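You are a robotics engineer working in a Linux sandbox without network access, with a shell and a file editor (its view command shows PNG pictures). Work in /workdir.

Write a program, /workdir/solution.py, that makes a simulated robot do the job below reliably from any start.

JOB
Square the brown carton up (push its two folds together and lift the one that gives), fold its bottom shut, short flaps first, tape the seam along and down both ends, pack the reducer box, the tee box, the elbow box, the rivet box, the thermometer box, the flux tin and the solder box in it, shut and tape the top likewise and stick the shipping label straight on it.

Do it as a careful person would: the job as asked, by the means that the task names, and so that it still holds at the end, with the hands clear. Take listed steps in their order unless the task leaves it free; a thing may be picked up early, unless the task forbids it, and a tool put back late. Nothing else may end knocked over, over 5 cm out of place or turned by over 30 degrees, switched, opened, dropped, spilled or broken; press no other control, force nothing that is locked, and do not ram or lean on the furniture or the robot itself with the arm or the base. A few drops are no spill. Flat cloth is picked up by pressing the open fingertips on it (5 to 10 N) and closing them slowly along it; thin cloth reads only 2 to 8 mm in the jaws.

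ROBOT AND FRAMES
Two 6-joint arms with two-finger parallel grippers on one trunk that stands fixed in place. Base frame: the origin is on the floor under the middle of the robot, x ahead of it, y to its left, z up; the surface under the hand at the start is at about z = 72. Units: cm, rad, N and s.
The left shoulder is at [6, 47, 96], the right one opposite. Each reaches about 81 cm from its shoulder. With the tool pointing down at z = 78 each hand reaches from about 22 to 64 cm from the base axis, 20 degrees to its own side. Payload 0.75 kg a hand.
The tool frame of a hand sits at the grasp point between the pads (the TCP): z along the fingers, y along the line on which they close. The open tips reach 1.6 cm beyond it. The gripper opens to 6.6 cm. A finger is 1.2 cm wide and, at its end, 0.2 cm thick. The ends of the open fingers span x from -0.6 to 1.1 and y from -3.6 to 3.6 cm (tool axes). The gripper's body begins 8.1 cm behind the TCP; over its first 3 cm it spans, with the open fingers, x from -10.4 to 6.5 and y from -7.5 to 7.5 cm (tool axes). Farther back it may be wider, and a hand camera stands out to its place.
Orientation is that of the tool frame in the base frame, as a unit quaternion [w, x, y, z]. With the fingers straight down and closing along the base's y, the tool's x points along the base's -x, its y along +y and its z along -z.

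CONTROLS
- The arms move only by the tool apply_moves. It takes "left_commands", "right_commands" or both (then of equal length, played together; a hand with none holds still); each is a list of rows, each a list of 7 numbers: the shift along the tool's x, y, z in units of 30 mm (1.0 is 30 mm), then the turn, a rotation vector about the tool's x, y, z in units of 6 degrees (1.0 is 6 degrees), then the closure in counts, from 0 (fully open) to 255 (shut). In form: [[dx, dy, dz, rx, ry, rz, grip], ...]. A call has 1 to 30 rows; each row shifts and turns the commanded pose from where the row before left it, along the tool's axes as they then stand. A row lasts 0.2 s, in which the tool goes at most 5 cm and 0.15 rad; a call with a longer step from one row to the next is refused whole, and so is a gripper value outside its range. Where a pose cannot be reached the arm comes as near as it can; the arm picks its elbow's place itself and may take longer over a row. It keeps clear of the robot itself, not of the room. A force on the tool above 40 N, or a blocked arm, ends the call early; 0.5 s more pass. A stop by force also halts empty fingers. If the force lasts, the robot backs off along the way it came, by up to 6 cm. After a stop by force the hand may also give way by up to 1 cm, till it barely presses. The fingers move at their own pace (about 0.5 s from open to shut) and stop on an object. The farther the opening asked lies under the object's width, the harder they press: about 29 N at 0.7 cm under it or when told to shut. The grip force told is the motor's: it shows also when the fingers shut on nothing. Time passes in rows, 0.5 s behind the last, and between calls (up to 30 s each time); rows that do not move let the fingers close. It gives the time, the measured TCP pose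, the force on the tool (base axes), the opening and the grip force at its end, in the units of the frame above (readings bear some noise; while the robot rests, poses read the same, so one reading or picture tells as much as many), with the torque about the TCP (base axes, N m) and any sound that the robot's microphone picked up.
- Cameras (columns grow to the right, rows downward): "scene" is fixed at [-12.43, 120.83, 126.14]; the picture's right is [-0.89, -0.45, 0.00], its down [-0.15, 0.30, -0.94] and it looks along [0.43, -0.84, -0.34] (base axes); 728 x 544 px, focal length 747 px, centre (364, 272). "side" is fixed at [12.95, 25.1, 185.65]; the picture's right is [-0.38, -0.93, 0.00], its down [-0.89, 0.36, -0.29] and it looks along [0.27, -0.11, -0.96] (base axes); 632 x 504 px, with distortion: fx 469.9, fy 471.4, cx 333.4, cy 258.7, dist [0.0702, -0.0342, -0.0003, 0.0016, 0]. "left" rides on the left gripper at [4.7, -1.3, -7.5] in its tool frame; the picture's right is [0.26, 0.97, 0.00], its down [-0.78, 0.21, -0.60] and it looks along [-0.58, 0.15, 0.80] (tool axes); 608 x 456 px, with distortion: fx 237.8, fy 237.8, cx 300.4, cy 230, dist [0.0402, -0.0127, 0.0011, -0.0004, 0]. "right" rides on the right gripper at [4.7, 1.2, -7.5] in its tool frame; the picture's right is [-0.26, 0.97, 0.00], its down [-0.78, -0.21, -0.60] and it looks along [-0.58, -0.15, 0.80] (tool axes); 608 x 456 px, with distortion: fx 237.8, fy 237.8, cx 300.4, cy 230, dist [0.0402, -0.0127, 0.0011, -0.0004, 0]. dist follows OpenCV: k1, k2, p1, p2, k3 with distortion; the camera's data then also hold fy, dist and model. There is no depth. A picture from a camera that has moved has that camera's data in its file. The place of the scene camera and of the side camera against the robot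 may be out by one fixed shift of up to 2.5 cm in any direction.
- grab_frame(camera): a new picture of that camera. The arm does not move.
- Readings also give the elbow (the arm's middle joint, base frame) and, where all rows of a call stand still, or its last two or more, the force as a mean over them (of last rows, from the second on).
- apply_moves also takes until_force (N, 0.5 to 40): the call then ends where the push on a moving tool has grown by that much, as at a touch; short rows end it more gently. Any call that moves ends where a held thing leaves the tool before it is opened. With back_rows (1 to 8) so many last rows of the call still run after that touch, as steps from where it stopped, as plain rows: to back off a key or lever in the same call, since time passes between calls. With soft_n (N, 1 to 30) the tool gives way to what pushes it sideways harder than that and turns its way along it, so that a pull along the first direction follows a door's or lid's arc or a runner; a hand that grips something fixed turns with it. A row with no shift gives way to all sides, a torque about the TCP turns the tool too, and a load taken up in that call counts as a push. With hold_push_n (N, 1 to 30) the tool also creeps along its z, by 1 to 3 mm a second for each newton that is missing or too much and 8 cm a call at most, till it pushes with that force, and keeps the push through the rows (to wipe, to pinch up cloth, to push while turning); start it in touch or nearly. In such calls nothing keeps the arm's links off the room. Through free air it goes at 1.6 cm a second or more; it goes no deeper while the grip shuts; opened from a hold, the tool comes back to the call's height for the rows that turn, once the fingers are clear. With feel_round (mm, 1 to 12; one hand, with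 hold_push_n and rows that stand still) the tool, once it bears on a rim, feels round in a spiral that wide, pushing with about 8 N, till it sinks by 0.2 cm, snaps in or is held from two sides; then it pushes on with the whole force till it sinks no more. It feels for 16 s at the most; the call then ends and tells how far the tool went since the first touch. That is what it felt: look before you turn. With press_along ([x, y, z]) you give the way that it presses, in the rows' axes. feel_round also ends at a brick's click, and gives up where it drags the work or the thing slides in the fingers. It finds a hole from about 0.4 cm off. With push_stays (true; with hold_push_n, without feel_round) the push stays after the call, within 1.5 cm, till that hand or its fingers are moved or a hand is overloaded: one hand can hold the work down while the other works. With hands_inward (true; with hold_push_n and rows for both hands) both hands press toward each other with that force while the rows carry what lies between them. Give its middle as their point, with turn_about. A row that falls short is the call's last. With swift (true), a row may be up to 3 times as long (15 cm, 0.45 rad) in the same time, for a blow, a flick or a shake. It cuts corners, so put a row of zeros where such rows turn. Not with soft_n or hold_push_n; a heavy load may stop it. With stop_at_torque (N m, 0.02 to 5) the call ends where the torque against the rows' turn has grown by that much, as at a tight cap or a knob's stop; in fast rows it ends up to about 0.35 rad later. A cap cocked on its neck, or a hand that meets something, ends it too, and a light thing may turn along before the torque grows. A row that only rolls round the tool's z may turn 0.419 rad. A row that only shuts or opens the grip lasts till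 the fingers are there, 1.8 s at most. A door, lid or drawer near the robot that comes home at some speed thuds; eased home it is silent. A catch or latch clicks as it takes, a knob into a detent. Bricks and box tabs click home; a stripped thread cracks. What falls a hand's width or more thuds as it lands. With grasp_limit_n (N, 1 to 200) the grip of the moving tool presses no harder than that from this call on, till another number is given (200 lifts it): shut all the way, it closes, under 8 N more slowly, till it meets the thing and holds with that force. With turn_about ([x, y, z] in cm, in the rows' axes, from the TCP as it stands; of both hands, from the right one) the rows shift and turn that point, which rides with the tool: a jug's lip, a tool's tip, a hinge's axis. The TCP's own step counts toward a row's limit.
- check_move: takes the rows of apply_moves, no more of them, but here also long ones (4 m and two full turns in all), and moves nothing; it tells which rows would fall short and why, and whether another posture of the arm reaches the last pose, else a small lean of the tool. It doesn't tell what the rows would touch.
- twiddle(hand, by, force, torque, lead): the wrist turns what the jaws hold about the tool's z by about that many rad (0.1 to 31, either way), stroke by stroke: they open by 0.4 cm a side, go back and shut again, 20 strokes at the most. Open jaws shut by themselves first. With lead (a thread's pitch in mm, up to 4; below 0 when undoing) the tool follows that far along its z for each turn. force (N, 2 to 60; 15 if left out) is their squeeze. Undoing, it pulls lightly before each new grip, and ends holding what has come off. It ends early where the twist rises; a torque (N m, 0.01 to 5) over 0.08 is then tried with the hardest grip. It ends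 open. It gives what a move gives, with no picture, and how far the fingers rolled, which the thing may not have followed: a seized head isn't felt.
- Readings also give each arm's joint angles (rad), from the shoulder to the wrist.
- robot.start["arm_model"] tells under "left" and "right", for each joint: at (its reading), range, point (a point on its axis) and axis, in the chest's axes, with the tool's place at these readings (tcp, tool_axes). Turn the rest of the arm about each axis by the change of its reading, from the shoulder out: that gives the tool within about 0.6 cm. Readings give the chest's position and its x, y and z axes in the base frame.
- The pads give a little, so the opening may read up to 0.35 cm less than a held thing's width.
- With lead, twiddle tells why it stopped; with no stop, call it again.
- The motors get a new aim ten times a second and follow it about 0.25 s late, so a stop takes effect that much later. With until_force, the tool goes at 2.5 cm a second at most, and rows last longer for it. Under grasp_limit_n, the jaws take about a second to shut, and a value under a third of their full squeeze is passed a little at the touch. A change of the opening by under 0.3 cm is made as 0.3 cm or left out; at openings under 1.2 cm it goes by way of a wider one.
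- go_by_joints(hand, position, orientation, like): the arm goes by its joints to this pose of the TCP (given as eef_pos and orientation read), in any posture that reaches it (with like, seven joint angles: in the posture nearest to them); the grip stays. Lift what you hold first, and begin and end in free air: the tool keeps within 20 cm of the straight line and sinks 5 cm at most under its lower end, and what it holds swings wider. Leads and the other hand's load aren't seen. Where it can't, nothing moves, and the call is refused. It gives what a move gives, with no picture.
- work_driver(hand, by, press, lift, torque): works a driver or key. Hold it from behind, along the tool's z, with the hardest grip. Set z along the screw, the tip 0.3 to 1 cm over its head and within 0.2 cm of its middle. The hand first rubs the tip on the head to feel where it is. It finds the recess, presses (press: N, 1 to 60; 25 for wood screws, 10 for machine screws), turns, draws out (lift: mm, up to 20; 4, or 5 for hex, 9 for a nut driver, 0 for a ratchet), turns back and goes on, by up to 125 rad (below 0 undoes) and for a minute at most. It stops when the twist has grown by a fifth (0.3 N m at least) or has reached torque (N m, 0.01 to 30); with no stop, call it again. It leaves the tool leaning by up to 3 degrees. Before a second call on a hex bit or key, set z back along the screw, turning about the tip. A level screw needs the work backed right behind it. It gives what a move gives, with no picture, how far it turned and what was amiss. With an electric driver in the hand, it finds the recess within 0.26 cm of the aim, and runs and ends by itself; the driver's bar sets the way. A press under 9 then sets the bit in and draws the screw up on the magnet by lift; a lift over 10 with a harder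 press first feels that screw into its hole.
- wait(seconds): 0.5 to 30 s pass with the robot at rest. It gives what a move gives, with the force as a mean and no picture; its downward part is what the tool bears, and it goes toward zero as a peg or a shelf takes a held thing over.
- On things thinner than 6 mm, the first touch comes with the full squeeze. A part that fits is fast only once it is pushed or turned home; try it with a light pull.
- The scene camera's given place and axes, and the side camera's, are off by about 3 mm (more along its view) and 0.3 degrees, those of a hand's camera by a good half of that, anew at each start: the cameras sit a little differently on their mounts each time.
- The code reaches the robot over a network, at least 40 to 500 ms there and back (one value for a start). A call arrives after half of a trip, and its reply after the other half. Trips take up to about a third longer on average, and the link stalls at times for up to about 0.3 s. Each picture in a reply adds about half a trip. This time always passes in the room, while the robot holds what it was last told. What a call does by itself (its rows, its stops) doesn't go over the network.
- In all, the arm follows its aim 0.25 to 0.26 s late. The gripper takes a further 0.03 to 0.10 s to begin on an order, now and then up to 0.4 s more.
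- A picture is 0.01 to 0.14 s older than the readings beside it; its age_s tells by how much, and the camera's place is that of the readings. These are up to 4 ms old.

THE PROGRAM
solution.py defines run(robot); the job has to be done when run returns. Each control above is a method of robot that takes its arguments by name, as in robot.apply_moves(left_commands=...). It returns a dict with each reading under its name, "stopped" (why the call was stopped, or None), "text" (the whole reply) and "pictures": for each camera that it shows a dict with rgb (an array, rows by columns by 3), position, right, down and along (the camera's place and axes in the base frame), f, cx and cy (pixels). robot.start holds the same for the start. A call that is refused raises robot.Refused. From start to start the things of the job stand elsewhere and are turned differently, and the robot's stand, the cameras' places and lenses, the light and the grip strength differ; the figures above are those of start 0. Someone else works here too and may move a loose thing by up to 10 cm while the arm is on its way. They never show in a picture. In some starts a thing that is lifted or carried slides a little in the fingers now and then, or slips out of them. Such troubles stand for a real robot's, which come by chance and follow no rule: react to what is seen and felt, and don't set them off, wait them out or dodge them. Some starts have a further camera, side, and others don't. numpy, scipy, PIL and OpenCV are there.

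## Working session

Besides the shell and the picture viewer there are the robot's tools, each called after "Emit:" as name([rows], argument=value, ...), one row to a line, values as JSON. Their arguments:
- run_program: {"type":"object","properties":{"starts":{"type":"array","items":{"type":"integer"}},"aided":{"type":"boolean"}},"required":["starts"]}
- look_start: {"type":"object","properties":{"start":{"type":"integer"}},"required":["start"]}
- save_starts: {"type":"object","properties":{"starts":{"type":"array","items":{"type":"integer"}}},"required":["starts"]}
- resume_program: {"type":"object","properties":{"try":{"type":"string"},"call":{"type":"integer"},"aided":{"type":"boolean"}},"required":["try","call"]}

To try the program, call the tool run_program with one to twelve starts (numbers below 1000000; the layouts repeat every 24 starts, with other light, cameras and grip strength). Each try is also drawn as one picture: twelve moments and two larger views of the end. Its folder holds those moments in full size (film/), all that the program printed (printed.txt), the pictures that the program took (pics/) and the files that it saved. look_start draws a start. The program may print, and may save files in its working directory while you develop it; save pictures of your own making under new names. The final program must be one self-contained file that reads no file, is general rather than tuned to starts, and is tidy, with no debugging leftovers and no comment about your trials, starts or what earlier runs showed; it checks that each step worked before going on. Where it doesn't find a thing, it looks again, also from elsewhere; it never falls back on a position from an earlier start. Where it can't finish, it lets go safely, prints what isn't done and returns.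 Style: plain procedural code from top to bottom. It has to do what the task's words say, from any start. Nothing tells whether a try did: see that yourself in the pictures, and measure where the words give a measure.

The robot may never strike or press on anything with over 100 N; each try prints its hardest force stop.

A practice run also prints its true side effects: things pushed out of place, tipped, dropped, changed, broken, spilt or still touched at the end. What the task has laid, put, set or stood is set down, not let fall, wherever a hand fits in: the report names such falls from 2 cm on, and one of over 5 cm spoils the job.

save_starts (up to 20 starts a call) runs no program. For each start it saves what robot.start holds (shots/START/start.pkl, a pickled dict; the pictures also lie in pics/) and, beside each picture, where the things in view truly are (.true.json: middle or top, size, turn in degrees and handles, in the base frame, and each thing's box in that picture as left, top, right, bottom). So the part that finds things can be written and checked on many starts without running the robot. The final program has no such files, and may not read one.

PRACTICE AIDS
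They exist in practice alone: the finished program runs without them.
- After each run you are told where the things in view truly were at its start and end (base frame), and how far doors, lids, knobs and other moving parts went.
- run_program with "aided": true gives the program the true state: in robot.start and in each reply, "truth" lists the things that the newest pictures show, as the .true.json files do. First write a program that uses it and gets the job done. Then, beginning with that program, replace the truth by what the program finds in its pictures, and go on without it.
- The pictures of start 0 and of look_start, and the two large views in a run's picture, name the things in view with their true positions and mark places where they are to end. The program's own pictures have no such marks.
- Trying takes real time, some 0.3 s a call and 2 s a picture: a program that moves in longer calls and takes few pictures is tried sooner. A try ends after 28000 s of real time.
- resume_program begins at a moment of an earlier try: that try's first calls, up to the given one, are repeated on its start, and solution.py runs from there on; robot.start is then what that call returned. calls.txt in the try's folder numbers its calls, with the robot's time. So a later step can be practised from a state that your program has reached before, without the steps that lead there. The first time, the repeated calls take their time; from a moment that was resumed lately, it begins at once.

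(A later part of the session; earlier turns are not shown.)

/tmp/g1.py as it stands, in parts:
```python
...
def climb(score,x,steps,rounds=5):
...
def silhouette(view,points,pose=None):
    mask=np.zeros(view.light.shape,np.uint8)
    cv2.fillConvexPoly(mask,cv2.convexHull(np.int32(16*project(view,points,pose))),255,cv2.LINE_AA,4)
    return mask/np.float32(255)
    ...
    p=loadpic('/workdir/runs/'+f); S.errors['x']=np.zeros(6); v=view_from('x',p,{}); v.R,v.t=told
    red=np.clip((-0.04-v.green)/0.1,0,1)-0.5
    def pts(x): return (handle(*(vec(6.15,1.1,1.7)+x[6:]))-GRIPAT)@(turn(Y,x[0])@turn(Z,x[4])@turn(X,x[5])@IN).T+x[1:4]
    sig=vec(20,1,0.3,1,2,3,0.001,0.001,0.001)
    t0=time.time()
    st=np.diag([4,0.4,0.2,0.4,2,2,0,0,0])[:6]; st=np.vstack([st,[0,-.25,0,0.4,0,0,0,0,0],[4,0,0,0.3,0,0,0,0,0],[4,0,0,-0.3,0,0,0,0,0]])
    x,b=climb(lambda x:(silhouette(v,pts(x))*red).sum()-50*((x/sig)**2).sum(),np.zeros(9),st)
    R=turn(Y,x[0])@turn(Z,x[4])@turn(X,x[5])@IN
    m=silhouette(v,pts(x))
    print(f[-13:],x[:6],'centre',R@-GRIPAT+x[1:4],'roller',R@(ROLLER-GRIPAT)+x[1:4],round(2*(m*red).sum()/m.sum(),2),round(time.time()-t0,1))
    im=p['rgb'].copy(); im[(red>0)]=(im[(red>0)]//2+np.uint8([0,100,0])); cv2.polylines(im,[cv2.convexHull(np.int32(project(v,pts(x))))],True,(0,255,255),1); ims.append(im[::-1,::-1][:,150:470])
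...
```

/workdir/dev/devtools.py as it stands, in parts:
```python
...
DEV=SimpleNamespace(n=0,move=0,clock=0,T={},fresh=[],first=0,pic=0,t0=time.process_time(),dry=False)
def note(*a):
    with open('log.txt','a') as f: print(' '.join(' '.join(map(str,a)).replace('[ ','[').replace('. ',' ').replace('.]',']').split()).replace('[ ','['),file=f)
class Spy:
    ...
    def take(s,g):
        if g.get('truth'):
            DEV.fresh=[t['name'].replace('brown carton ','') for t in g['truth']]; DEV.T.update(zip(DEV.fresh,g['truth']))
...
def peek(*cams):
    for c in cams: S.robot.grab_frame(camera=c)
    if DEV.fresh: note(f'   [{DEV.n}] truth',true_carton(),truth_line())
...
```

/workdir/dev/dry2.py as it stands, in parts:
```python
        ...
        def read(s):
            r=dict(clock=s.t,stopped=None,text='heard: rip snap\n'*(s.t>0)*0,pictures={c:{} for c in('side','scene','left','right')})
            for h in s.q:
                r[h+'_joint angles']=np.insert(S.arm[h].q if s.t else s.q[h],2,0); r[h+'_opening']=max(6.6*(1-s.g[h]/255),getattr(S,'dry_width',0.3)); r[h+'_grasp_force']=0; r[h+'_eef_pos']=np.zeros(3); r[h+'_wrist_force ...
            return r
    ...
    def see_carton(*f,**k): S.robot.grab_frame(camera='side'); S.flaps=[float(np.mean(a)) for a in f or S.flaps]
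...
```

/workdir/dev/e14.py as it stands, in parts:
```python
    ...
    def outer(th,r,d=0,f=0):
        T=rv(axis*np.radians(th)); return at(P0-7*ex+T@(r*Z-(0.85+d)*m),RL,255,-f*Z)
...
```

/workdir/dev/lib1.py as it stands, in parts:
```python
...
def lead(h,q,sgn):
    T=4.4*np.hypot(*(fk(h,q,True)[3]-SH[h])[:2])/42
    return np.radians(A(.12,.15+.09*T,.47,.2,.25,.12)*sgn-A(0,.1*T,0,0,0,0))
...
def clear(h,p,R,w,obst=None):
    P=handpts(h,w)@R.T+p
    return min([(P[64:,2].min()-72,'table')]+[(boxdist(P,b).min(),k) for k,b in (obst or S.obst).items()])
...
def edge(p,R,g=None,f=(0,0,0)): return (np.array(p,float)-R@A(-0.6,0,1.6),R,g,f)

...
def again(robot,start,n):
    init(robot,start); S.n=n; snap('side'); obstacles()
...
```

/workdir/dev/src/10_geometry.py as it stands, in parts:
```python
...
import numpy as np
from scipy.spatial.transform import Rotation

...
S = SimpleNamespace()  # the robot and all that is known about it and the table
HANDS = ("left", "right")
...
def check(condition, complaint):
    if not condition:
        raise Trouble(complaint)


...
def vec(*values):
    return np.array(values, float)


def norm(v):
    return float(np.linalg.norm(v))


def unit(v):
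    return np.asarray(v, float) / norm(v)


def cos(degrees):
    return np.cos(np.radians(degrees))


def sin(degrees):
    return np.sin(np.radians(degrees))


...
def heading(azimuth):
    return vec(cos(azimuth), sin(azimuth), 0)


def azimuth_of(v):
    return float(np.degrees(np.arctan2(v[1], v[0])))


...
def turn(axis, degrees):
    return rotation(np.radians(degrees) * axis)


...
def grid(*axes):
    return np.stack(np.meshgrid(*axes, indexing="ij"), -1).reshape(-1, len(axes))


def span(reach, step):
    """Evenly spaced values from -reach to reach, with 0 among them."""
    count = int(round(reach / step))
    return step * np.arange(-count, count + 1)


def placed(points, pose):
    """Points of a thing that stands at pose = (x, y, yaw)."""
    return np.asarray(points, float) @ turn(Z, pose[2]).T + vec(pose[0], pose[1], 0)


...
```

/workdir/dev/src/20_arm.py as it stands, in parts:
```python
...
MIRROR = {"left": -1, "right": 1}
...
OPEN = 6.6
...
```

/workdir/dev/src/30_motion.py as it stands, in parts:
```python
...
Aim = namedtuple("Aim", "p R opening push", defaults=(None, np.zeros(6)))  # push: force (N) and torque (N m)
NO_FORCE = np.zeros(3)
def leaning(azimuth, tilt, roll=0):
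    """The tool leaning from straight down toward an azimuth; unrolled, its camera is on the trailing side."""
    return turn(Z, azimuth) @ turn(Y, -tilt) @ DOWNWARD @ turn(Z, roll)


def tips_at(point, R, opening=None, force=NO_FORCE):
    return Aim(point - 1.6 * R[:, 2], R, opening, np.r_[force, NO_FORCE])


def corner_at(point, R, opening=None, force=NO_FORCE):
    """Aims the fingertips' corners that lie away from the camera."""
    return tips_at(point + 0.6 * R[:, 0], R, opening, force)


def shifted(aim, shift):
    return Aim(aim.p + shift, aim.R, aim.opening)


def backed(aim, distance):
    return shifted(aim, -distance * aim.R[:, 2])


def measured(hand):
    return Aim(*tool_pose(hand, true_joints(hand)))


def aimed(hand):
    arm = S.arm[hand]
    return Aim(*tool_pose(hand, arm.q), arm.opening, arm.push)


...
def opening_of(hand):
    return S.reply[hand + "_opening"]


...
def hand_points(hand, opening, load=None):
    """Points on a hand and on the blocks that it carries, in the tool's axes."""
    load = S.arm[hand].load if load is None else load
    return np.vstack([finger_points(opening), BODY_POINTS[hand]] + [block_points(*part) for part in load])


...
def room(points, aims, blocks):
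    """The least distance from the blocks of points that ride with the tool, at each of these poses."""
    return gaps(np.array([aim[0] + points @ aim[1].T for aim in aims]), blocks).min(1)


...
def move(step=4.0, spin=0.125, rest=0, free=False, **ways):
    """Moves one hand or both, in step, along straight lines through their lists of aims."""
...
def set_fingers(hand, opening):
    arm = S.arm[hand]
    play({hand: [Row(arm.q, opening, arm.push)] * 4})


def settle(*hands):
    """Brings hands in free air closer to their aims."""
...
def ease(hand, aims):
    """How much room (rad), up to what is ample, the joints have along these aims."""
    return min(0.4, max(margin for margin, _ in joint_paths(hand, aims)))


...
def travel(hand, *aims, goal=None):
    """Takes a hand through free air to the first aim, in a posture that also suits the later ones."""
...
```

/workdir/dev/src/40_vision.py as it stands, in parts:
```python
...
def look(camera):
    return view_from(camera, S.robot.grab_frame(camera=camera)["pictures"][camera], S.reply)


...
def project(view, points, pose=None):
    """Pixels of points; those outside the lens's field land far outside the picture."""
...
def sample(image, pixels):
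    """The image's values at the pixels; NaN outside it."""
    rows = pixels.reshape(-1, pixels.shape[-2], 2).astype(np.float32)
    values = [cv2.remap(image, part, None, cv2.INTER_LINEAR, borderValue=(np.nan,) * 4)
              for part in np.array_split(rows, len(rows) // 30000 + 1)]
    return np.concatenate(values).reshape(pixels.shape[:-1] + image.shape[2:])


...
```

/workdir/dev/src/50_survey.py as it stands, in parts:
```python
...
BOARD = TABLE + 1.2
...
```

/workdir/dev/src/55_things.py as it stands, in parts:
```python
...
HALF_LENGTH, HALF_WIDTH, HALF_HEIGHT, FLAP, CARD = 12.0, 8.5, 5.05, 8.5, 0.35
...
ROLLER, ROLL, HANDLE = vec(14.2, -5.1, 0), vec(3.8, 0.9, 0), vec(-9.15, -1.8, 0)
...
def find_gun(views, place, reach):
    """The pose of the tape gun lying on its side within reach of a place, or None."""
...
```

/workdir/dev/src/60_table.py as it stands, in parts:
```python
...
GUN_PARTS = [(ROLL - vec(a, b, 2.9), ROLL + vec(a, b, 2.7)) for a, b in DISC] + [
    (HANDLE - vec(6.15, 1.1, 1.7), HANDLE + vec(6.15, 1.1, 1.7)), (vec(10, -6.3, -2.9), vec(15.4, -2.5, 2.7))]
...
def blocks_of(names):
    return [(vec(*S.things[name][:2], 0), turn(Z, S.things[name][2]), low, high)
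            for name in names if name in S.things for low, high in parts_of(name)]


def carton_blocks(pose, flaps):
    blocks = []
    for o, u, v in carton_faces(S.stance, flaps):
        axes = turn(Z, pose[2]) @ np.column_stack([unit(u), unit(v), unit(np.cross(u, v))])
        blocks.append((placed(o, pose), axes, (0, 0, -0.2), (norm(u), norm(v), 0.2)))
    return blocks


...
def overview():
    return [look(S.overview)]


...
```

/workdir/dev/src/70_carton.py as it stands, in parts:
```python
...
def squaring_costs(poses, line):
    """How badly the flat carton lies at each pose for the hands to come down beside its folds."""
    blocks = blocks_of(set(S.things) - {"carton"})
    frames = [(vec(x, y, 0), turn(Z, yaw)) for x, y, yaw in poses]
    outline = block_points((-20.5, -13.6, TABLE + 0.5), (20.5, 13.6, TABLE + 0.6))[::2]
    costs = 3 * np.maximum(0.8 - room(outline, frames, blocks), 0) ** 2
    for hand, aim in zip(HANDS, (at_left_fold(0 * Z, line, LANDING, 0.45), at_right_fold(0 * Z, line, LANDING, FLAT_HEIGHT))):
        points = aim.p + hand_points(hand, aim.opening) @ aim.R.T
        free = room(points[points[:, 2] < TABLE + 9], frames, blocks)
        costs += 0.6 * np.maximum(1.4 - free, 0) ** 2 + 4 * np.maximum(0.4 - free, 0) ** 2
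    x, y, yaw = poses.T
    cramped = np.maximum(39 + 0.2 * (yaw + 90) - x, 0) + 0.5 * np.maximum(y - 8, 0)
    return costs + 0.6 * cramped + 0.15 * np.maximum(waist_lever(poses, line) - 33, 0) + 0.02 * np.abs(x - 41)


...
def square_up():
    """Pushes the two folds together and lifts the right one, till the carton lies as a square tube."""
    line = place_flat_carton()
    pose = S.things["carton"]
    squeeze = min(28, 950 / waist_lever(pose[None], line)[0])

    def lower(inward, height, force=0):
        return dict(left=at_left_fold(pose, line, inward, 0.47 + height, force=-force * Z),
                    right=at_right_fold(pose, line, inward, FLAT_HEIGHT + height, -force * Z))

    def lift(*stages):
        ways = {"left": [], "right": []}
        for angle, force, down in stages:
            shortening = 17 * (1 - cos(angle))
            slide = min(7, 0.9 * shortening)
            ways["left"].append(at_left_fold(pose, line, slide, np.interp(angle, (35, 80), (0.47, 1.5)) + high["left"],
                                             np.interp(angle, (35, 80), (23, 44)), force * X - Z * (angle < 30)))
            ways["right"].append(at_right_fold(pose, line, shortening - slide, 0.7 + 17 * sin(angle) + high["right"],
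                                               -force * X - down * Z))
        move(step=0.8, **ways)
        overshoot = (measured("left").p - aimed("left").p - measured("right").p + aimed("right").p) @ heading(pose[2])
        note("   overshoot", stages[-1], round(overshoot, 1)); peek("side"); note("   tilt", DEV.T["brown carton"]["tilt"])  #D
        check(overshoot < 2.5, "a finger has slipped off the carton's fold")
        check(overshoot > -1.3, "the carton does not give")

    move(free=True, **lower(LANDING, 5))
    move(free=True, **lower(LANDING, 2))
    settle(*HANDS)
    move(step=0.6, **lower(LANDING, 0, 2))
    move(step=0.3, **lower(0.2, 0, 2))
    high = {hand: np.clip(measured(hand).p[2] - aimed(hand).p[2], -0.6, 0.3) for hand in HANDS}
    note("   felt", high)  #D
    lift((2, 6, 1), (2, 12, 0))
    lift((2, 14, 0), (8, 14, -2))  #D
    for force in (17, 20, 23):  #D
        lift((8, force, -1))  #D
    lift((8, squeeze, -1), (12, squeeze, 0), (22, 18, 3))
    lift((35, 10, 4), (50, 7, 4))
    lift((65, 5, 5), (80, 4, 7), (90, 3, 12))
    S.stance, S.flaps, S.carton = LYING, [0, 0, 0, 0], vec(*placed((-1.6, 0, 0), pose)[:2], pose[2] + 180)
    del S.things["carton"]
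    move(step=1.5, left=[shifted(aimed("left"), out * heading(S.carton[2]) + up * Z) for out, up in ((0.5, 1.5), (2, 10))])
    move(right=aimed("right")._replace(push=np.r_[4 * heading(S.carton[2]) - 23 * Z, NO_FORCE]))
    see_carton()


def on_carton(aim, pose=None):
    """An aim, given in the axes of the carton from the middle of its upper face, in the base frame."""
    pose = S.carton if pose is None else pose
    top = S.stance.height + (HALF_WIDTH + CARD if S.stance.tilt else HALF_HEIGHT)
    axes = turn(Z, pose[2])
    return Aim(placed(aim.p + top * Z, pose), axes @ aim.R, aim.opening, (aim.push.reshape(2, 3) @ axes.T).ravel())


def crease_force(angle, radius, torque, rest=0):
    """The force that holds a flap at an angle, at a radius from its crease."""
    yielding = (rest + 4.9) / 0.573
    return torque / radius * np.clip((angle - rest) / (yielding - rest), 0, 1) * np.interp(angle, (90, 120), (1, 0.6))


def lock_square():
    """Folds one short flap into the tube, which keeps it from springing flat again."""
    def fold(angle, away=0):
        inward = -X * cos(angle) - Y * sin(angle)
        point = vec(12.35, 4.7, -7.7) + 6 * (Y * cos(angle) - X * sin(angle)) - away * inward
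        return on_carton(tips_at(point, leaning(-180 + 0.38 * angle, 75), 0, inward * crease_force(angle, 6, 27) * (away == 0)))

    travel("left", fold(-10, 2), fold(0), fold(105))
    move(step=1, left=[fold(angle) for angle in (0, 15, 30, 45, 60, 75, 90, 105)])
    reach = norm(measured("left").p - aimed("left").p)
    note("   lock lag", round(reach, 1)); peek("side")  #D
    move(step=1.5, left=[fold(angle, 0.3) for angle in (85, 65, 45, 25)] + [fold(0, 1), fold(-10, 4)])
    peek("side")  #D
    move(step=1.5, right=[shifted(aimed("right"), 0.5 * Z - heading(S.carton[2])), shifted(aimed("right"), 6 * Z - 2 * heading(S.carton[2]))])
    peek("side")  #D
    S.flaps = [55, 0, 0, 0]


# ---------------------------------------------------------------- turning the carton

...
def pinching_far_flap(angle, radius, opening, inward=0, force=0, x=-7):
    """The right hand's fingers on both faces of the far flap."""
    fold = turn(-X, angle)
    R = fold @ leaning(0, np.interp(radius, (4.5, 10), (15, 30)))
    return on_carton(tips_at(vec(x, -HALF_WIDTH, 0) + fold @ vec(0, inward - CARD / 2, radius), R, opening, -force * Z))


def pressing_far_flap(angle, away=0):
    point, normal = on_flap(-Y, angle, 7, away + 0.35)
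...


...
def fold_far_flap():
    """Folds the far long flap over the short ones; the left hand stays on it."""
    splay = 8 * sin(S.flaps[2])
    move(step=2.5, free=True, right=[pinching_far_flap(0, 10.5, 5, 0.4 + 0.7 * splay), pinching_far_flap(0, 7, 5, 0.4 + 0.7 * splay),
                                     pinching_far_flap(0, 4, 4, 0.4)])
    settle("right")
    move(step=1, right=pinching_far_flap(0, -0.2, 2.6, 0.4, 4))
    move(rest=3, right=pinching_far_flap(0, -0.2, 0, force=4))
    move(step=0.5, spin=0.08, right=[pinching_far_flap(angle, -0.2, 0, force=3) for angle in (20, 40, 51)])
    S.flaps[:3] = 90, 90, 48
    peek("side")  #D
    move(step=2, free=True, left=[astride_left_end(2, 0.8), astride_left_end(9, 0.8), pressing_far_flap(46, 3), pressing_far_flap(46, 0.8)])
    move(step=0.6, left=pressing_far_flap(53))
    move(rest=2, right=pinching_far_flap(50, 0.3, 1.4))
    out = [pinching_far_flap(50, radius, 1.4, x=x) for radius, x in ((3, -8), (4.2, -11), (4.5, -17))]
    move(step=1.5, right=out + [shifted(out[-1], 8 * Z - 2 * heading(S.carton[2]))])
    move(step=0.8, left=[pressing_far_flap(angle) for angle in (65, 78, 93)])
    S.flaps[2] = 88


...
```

View /tmp/m.png

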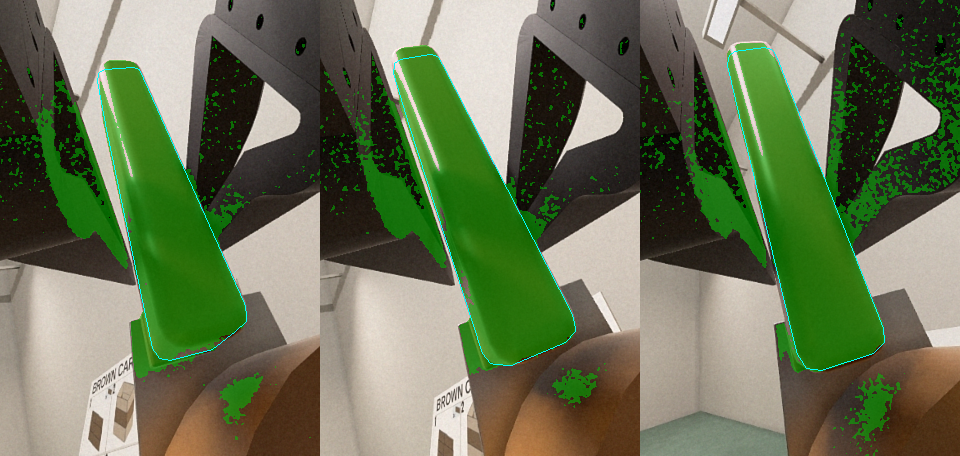

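```bash
cd /workdir/dev; sed -i 's/sig=vec(20,1,0.3,1,2,3,0.001,0.001,0.001)/sig=vec(20,1,0.3,1,2,3,2,0.5,0.5)/; s/st=np.diag(\[4,0.4,0.2,0.4,2,2,0,0,0\])\[:6\]/st=np.diag([4,0.4,0.2,0.4,2,2,0.4,0.1,0.1])/; s/print(f\[-13:\],x\[:6\]/print(f[-13:],x/; s/np.clip((-0.04-v.green)\/0.1,0,1)/np.clip((-0.04-v.green)\/0.1,0,1)*(v.light>3.0)/' /tmp/g1.py
python3 - <<'E'
import re
s=open('/tmp/g1.py').read()
s=s.replace("x,b=climb(lambda x:(silhouette(v,pts(x))*red).sum()-50*((x/sig)**2).sum(),np.zeros(9),st)","from scipy.optimize import minimize\n    F=lambda x:(silhouette(v,pts(x))*red).sum()-20*((x/sig)**2).sum()\n    x,b=climb(F,np.zeros(9),st)\n    for k in range(3):\n        rs=np.random.RandomState(k).randn(30,9)*vec(2,.2,.05,.2,.5,.5,.2,.03,.05); x,b=climb(F,x,rs,4)")
open('/tmp/g1.py','w').write(s)
E
OMP_NUM_THREADS=1 python3 /tmp/g1.py; grep -n "def meas" -A1 lib1.py | cut -c1-200; grep -n "S.off" lib1.py | head -3 | cut -c1-260
```

```text
446_right.png [-0.46  0.24 -0.    0.08  1.56 -0.82  0.79  0.02  0.25] centre [ 6.09 -1.65 -0.45] roller [20.14  3.83 -0.41] 0.87 1.0
448_right.png [-4.57  0.18  0.02  0.08 -3.44  0.43  0.95  0.02  0.11] centre [ 5.9  -2.12 -0.08] roller [20.33  2.11  1.11] 0.88 0.7
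451_right.png [-6.64  0.72  0.03 -0.21 -4.99  0.99  0.44 -0.02 -0.02] centre [ 6.38 -2.26 -0.18] roller [20.86  1.59  1.59] 0.89 0.7
453_right.png [-8.5   0.78  0.01  0.17 -0.25  3.    0.4  -0.04  0.3 ] centre [ 6.61 -1.78  0.34] roller [20.63  3.25  2.71] 0.89 0.6
458_right.png [-8.5   0.78  0.    0.3   0.    2.12  0.38 -0.03  0.32] centre [ 6.61 -1.78  0.5 ] roller [20.63  3.32  2.78] 0.87 0.5
462_right.png [-8.5   0.7   0.    0.3  -0.5   1.62  0.4  -0.03  0.31] centre [ 6.52 -1.83  0.51] roller [20.58  3.14  2.76] 0.87 0.5
466_right.png [-7.75  0.74  0.01  0.24  0.    2.38  0.4  -0.03  0.33] centre [ 6.58 -1.76  0.35] roller [20.62  3.33  2.48] 0.89 0.5
52:def meas(h): return fk(h,q6(S.r,h)+S.off[h])
53-def sync(h): S.push[h]=np.zeros(6); S.cmd[h]=meas(h); S.q[h]=q6(S.r,h)+S.off[h]; S.sent[h]=fk(h,q6(S.r,h))
45:    S.off={h:np.radians(OFFS[start][i]) if start is not None else np.zeros(6) for i,h in enumerate(SH)}
52:def meas(h): return fk(h,q6(S.r,h)+S.off[h])
53:def sync(h): S.push[h]=np.zeros(6); S.cmd[h]=meas(h); S.q[h]=q6(S.r,h)+S.off[h]; S.sent[h]=fk(h,q6(S.r,h))
```

```bash
cd /workdir/dev/src; python3 - <<'E'
s=open('70_carton.py').read()
def rep(a,b,n=1):
    global s
    assert s.count(a)>=1,a
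    s=s.replace(a,b) if n==0 else s.replace(a,b,n)
rep("0.15 * np.maximum(waist_lever","0.3 * np.maximum(waist_lever")
rep("min(28, 950 /","min(28, 880 /")
rep('''; peek("side"); note("   tilt", DEV.T["brown carton"]["tilt"])  #D''','  #D')
rep('''    lift((2, 14, 0), (8, 14, -2))  #D
    for force in (17, 20, 23):  #D
        lift((8, force, -1))  #D
    lift((8, squeeze, -1), (12, squeeze, 0), (22, 18, 3))''','''    lift((2, 14, 0), (8, 14, -2), (8, 20, -1), (8, 20, -1), (8, squeeze, -1), (12, squeeze, 0), (22, 18, 3))''')
rep('''    move(right=aimed("right")._replace(push=np.r_[4 * heading(S.carton[2]) - 23 * Z, NO_FORCE]))
''','')
a=s.index('def lock_square'); b=s.index('# ---------------------------------------------------------------- turning the carton')
s=s[:a]+'''def in_carton(point):
    """A point of the base frame in the axes of the carton."""
    return (point - on_carton(Aim(0 * Z, np.eye(3))).p) @ turn(Z, S.carton[2])


def tips_of(hand):
    """Where a hand's fingertips are, in the axes of the carton."""
    return in_carton(backed(measured(hand), -1.6).p)


def pinning(hand, height, force=0):
    """Fingertips on the upper wall of the lying tube, which they keep from springing flat."""
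    point, R, opening = (7 * X, leaning(180, 45), 4) if hand == "left" else (1.5 * Y, leaning(-30, 40), 6)
    return on_carton(corner_at(point + height * Z, R, opening, force * (0.25 * X - Z)))


def pin(hand):
    travel(hand, pinning(hand, 4), pinning(hand, 0))
    move(step=1, **{hand: [pinning(hand, 0.3), pinning(hand, 0, 14)]})
    check(abs(tips_of(hand)[2]) < 1.5, "the carton does not stand square")


def unpin(hand):
    aim = aimed(hand)
    move(step=1.5, **{hand: [shifted(aim, 0 * Z), shifted(aim, 6 * Z - 2 * MIRROR[hand] * heading(S.carton[2]))]})


def lock_square():
    """Folds one short flap into the tube, which keeps it from springing flat again."""
    hinge = vec(HALF_LENGTH + CARD, HALF_HEIGHT - CARD, -7.7)

    def fold(angle, away=0):
        inward = -X * cos(angle) - Y * sin(angle)
        point = hinge + 6 * (Y * cos(angle) - X * sin(angle)) - away * inward
        return on_carton(tips_at(point, leaning(-180 + 0.38 * angle, 75), 0, inward * crease_force(angle, 6, 27) * (away == 0)))

    for hand, other in (HANDS, HANDS[::-1]):
        pin(hand)
        unpin(other)
    travel("left", fold(-10, 2), fold(0), fold(110))
    see_carton()
    angle = -10
    for _ in range(3):
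        move(step=1, left=[fold(a) for a in np.linspace(angle, 110, 9)])
        see_carton(100, 0, 0, 0)
        angle = azimuth_of(tips_of("left") - hinge) % 360 - 90
        note("   lock angle", round(angle))  #D
        if angle > 100:
            break
    check(angle > 90, "the short flap does not fold in")
    move(step=1.5, left=[fold(a, 0.3) for a in (85, 65, 45, 25)] + [fold(0, 1), fold(-10, 4)])
    unpin("right")
    S.flaps = [55, 0, 0, 0]


'''+s[b:]
rep('''    out = [pinching_far_flap(50, radius, 1.4, x=x) for radius, x in ((3, -8), (4.2, -11), (4.5, -17))]
    move(step=1.5, right=out + [shifted(out[-1], 8 * Z - 2 * heading(S.carton[2]))])
    move(step=0.8, left=[pressing_far_flap(angle) for angle in (65, 78, 93)])
    S.flaps[2] = 88
''','''    out = [pinching_far_flap(51, radius, opening, x=x)
           for radius, opening, x in ((1.7, 1.6, -7.4), (3, 2.6, -7.8), (4.8, 4, -8.3), (5, 4, -17))]
    move(step=1.5, right=out + [shifted(out[-1], 8 * Z - 2 * heading(S.carton[2]))])
    move(step=0.8, left=[pressing_far_flap(angle) for angle in (65, 78, 93)])
    S.flaps[2] = 88
''')
rep('''    move(rest=3, right=pinching_far_flap(0, -0.2, 0, force=4))
''','''    move(rest=3, right=pinching_far_flap(0, -0.2, 0, force=4))
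    check(0.1 < opening_of("right") < 0.6 and tips_of("right")[2] < 0.9, "the fingers have missed the far flap")
''')
open('70_carton.py','w').write(s)

s=open('40_vision.py').read()
s=s.rstrip()+'''


def silhouette(view, points):
    """1 where the picture shows the convex body with these corners."""
    mask = np.zeros(view.light.shape, np.uint8)
    cv2.fillConvexPoly(mask, cv2.convexHull(np.int32(16 * project(view, points))), 255, cv2.LINE_AA, 4)
    return mask / np.float32(255)
'''
open('40_vision.py','w').write(s)
s=open('10_geometry.py').read()
rep("from scipy.spatial","from scipy.optimize import minimize\nfrom scipy.spatial")
s=s.rstrip()+'''


def climb(score, x, steps):
    """The x near the given one with the highest score."""
    for share in (1, -0.5):
        simplex = np.vstack([x, x + share * np.diag(steps)])
        x = minimize(lambda x: -score(x), x, method="Nelder-Mead", options=dict(initial_simplex=simplex, maxfev=150)).x
    return x
'''
open('10_geometry.py','w').write(s)
E
cat > 80_tape.py <<'E'

# ---------------------------------------------------------------- taping

Grip = namedtuple("Grip", "p R")  # the place and axes of the tape gun in the tool's axes
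GRIP_AT, GRIP_AXES = vec(-5.8, -1.8, -0.4), np.diag([1.0, -1, -1])
PLAIN_GRIP = Grip(-GRIP_AXES @ GRIP_AT, GRIP_AXES)
GUN_LOAD = [np.sort([GRIP_AXES @ (corner - GRIP_AT) for corner in part], 0) for part in GUN_PARTS]
HANDLE_HULL = (grid([-14.95, -2.15], [-2.45, -1.15], [-1.4, 1.4])[:, None]
               + [0.45 * unit(v) for v in grid(*[(-1, 0, 1)] * 3) if v.any()]).reshape(-1, 3)


def holding_gun(origin, axes, weight=4, force=NO_FORCE):
    """The right hand's aim that brings the gun to a pose, with a force at its roller."""
    R = axes @ S.grip.R.T
    p = origin - R @ S.grip.p
    torque = np.cross(origin + axes @ ROLLER - p, force)
    torque += 0.6 * R[:, 2] * (torque @ R[:, 2]) + np.cross(origin + axes[:, 0] - p, weight * Z)
    return Aim(p, R, 0, np.r_[force + weight * Z, torque / 100])


def rolled_over(pose, swing, share, up=0):
    """The gun on its way from its side onto its roller, which stays on the board so that the gun can't droop."""
    late = max(0, share - 0.12) / 0.88
    axes = turn(Z, pose[2] + swing * late) @ turn(Y, 40 * late) @ turn(X, 90 * share)
    corner = axes @ (ROLLER - 2.9 * Z)
    origin = placed(ROLLER, pose) - corner + (BOARD + 1.15 * norm(axes[2, :2]) + up) * Z
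    aim = holding_gun(origin, axes, 4 if up else 2.5)
    return aim._replace(push=aim.push * (1, 1, 1, 0, 0, 0))


def at_roller(x, z, pitch, forward=0, upward=0, y=0):
    """The gun's roller at a place along the seam, with its handle raised by the pitch."""
    along = -X * cos(pitch) - Z * sin(pitch)
    axes = np.column_stack([along, np.cross(Y, along), Y])
    return on_carton(holding_gun(vec(x, y, z) - axes @ ROLLER, axes, force=vec(forward, 0, upward)))


def roller_place():
    hand = measured("right")
    return in_carton(hand.p + hand.R @ (S.grip.p + S.grip.R @ ROLLER))


def see_grip():
    """Finds from the outline of its red handle how the gun sits in the fingers."""
    view, hand = look("right"), measured("right")
    red = np.clip((-0.04 - view.green) / 0.1, 0, 1) * (view.light > 3) - 0.5

    def grip(x):
        R = turn(Y, x[0]) @ turn(Z, x[1]) @ GRIP_AXES
        return Grip(vec(x[2], 0, x[3]) - R @ GRIP_AT, R)

    def handle(x):
        return silhouette(view, hand.p + (grip(x).p + HANDLE_HULL @ grip(x).R.T) @ hand.R.T)

    x = climb(lambda x: (handle(x) * red).sum() - 20 * norm(x / vec(20, 2, 1, 1)) ** 2, np.zeros(4), vec(-6, 2, 0.6, 0.6))
    check(np.average(red, weights=handle(x)) > 0.25, "the tape gun is not in the hand")
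    S.grip = grip(x)
    compare_grip(x)  #D


def see_roller_on_seam():
    """Sights along the seam with the left hand's camera, and corrects the roller's place across it."""
    view, roller = look("left"), roller_place()
    origin = on_carton(Aim(0 * Z, np.eye(3)))

    def profile(image, xs, ys, z):
        points = grid(xs, ys, [z]).reshape(len(xs), len(ys), 3)
        return np.nan_to_num(np.median(sample(image, project(view, origin.p + points @ origin.R.T)), 0))

    ys = span(7, 0.1)
    light = profile(view.light, np.arange(-11, -6, 0.4), ys, CARD)
    seam = ys[np.argmax(np.convolve(light, [1, 1, 0, 0, -2, 0, 0, 1, 1] - 2 * np.eye(9)[4], "same") * (np.abs(ys) < 2))]
    tape = profile(view.warmth - S.wood["left"][1] > 0.2, [roller[0] + 1], ys, roller[2]) if False else \
        profile(np.float32(view.warmth - S.wood["left"][1] > 0.2), [roller[0] + 1], ys, roller[2])
    match = np.convolve(tape - 0.5, np.ones(49), "same")
    note("   sight", "seam", round(seam, 1), "roller", round(ys[match.argmax()], 1), "model", roller, "match", round(match.max()))  #D
    if match.max() > 15:
        error = np.clip(ys[match.argmax()] - seam - roller[1], -1.5, 1.5)
        S.grip = S.grip._replace(p=S.grip.p + error * S.grip.R[:, 2])


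def take_gun():
    """Takes the tape gun by its handle and stands it up. Returns where it lay and how it was swung."""
    def way(pose, swing):
        grasp = rolled_over(pose, swing, 0)
        grasp = Aim(grasp.p, turn(heading(pose[2]), 11) @ grasp.R, 5.5)
        return ([backed(grasp, 10), backed(grasp, 4), grasp] + [rolled_over(pose, swing, share) for share in np.linspace(0.15, 0.85, 7)]
                + [rolled_over(pose, swing, 1, up) for up in (3, 10)] + [at_roller(-21, 3, 85)])

    def merit(pose, swing):
        aims = way(pose, swing) + [at_roller(-13.5, -3, 100), at_roller(11, 1.3, 85), at_roller(13.5, -3, 30)]
        blocks = blocks_of(["label feeder"]) + carton_blocks(S.carton, S.flaps)
        free = room(hand_points("right", 2.2, GUN_LOAD), aims[3:-4], blocks).min()
        return min(ease("right", aims), 0.15) + 0.1 * min(free, 2) - 0.001 * abs(swing + 30)

    S.grip = PLAIN_GRIP
    for _ in range(3):
        pose = S.things["tape gun"]
        swing = max(range(-50, 11, 10), key=lambda swing: merit(pose, swing))
        note("   swing", swing, round(merit(pose, swing), 2))  #D
        travel("right", *way(pose, swing), at_roller(-13.5, -3, 100), at_roller(11, 1.3, 85), at_roller(13.5, -3, 30))
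        seen = find_gun(overview() + [look("right")], pose, 14)
        check(seen is not None, "the tape gun is not to be seen")
        S.things["tape gun"] = seen
        compare_gun(seen)  #D
        if norm((seen - pose) * vec(1, 1, 0.2)) < 1.5:
            break
    aims = way(seen, swing)
    move(free=True, right=aims[1])
    move(step=1.5, right=aims[2])
    settle("right")
    set_fingers("right", 0)
    check(1.7 < opening_of("right") < 2.6, "the fingers have missed the tape gun's handle")
    S.gun_home = S.things.pop("tape gun"), swing
    S.arm["right"].load = GUN_LOAD
    move(step=2, spin=0.1, right=aims[3:-1])
    move(step=3, spin=0.1, right=aims[-1])


def put_gun_back():
    pose, swing = S.gun_home
    move(step=3, spin=0.1, right=at_roller(-21, 7, 85))
    see_grip()
    move(step=3, spin=0.1, right=[rolled_over(pose, swing, 1, 12), rolled_over(pose, swing, 0.85, 3)])
    move(step=2, spin=0.1, right=[rolled_over(pose, swing, share) for share in np.linspace(0.85, 0.13, 7)])
    move(rest=3, right=Aim(*aimed("right")[:2], 4.5))
    S.arm["right"].load = []
    move(right=backed(aimed("right"), 12))
    S.things["tape gun"] = pose


def on_both_flaps(height, force=0):
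    return on_carton(tips_at(vec(7.5, 0, height), leaning(180, 25), OPEN, -force * Z))


def beside_seam(height, force=0):
    return on_carton(corner_at(vec(-3, -5.8, height), leaning(120, 30), 3, -force * Z))


def roll(loose, *way, step=0.5, rest=0):
    """Takes the roller along a way; `loose` marks the axes in which nothing holds it, so that its error is corrected."""
    dx, dy, dz = S.lead
    move(step=step, rest=rest, right=[at_roller(x + dx, z + dz, *more, y=dy) for x, z, *more in way])
    place = roller_place()
    S.lead = S.lead + 0.8 * np.clip(vec(way[-1][0], 0, way[-1][1]) - place, -1.5, 1.5) * loose
    note("   roller", way[-1], place, "lead", S.lead); true_roller()  #D
    return place


def press_tape_on(x, z, pitch, forces):
    """Presses the roller on an end wall, harder and harder, till the tape is heard to take."""
    S.heard.clear()
    for force in forces:
        for height in (z, z + 1.2):
            if "rip" not in S.heard:
                roll(Y, (x, height, pitch, force), rest=1)


def start_tape():
    """Starts the tape on the far end wall and brings it up over the edge."""
    S.lead = np.zeros(3)
    roll(X + Y + Z, (-15.5, 2.5, 100), step=2)
    see_grip()
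    see_roller_on_seam()
    roll(Y + Z, (-15.5, 2.5, 100), (-15.5, -3, 100), step=1.5)
    S.heard.clear()
    roll(Y + Z, (-13.5, -3, 100), (-13.5, -3, 100, 7), rest=2)
    if "rip" not in S.heard:
        press_tape_on(-13.5, -3, 100, (8.5, 10))
    roll(Y + Z, (-13.5, -1.5, 100, 7))
    roll(Y + Z, (-13.5, 0, 100, 7))
    place = roll(Y + Z, (-13.3, 1, 97, 5), (-12.6, 1.9, 92, 2))
    for _ in range(3):
        if place[2] < 1.5:
            place = roll(Y + Z, (-12.6, 1.9, 92, 2))
    see_grip()
    roll(X + Y + Z, (-11.8, 2.3, 87))
    see_roller_on_seam()
    for _ in range(3):
        if norm(roll(X + Y + Z, (-11.8, 2.3, 87))[:2] - (-11.8, 0)) < 0.4:
            break


def finish_tape():
    """Takes the tape down the near end wall and cuts it."""
    roll(Y, (11.3, 1.35, 65, 2, -12))
    S.lead[0] = 0
    roll(Y, (13, 1.2, 48, 2, -6), (14, 0.3, 40, 0, -3), (13.8, -0.8, 34, 0, -2))
    roll(Y + Z, (13.5, -1.5, 30, -6, -1))
    press_tape_on(13.5, -2, 30, (-8, -10, -12, -14))
    S.heard.clear()
    for pitch in (36, 44, 52):
        if "snap" not in S.heard:
            roll(Y, (13.5, -3, pitch, -6))
    roll(Y, (16, -3, 60), (16, 5, 85), step=1.5)


def run_tape():
    """Holds the long flaps shut with the left hand and runs the gun along the seam."""
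    travel("left", on_both_flaps(8), on_both_flaps(0), beside_seam(3))
    see_carton()
    move(free=True, left=on_both_flaps(7))
    move(step=1, left=[on_both_flaps(5.3), on_both_flaps(3, 8), on_both_flaps(0.7, 16), on_both_flaps(0.6, 20)])
    check(tips_of("left")[2] < 1.5, "the long flaps do not close")
    see_carton(90, 90, 90, 90)
    start_tape()
    roll(Y, (-11.3, 1.35, 85, 1, -13))
    for x in (-7, -3):
        roll(X + Y, (x, 1.35, 85, 2, -13), step=0.7)
    move(step=1.5, left=[on_both_flaps(0.6), on_both_flaps(5), on_carton(tips_at(vec(9, -11, 5), leaning(150, 25)))])
    for x in (3, 9.5):
        roll(X + Y, (x, 1.35, 85, 2, -13), step=1)
    move(step=2.5, free=True, left=beside_seam(4))
    move(step=1, left=[beside_seam(0.2), beside_seam(0.2, 15)])
    finish_tape()
    move(left=[beside_seam(0.2), beside_seam(5), shifted(beside_seam(5), vec(0, 22, 8))])
    move(step=3, right=at_roller(5, 6, 85))


def seam_is_taped():
    """Whether tape is seen all along the seam and down both ends."""
    def orange(view, middles, wide):
        origin = on_carton(Aim(0 * Z, np.eye(3)))
        points = origin.p + (np.array(middles, float)[:, None] + np.outer(span(7, 0.25), Y)) @ origin.R.T
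        warmth = sample(view.warmth, project(view, points))
        return np.nan_to_num(np.median(warmth[:, 23:34], 1) - np.median(np.c_[warmth[:, :12], warmth[:, -12:]], 1))

    aims = {"right": Aim(vec(-22, 7, 2), leaning(-35, 20), OPEN), "left": Aim(vec(23, -6, 2), leaning(150, 20), OPEN)}
    for hand in HANDS:
        travel(hand, on_carton(aims[hand]))
    see_carton(90, 90, 90, 90)
    seam = orange(S.view, [(x, 0, CARD) for x in span(10.5, 3.5)], 0)
    tails = [orange(look(hand), [(-MIRROR[hand] * (HALF_LENGTH + CARD), 0, z) for z in (-1.5, -2.5)], 0) for hand in HANDS]
    note("   TAPE", np.round(100 * seam), np.round(100 * np.array(tails)).ravel(), [k for k in DEV.fresh if "tape" in k])  #D
    return min(seam.min(), np.min(tails)) > 0.15


def tape_seam():
    take_gun()
    run_tape()
    put_gun_back()
    seam_is_taped()
E
sed -n 1,189p 50_survey.py | grep -n "def \|S.wood" 
```

```text
11:def from_above(views, image_of, height):
18:def find_rectangle(likeness, size, yaws, allowed=True, rim=1.5):
34:def greenness(view):
39:def find_flat_things(views):
59:def flat_outline(name, pose, eye):
81:def flat_edges(things, outlines):
86:def aim_view(view, things):
100:def match_outlines(view, things, window):
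112:    def misfit(pose, others):
118:def fit_view(view, things):
130:def fit_table(views, things, misfits, scales):
142:    def unpack(x):
148:    def residuals(x):
162:def colour_of_wood(views, things):
172:def calibrate(overview, hand_views):
186:    S.wood = {camera: colour_of_wood([view for view in views if view.camera == camera], things)
```

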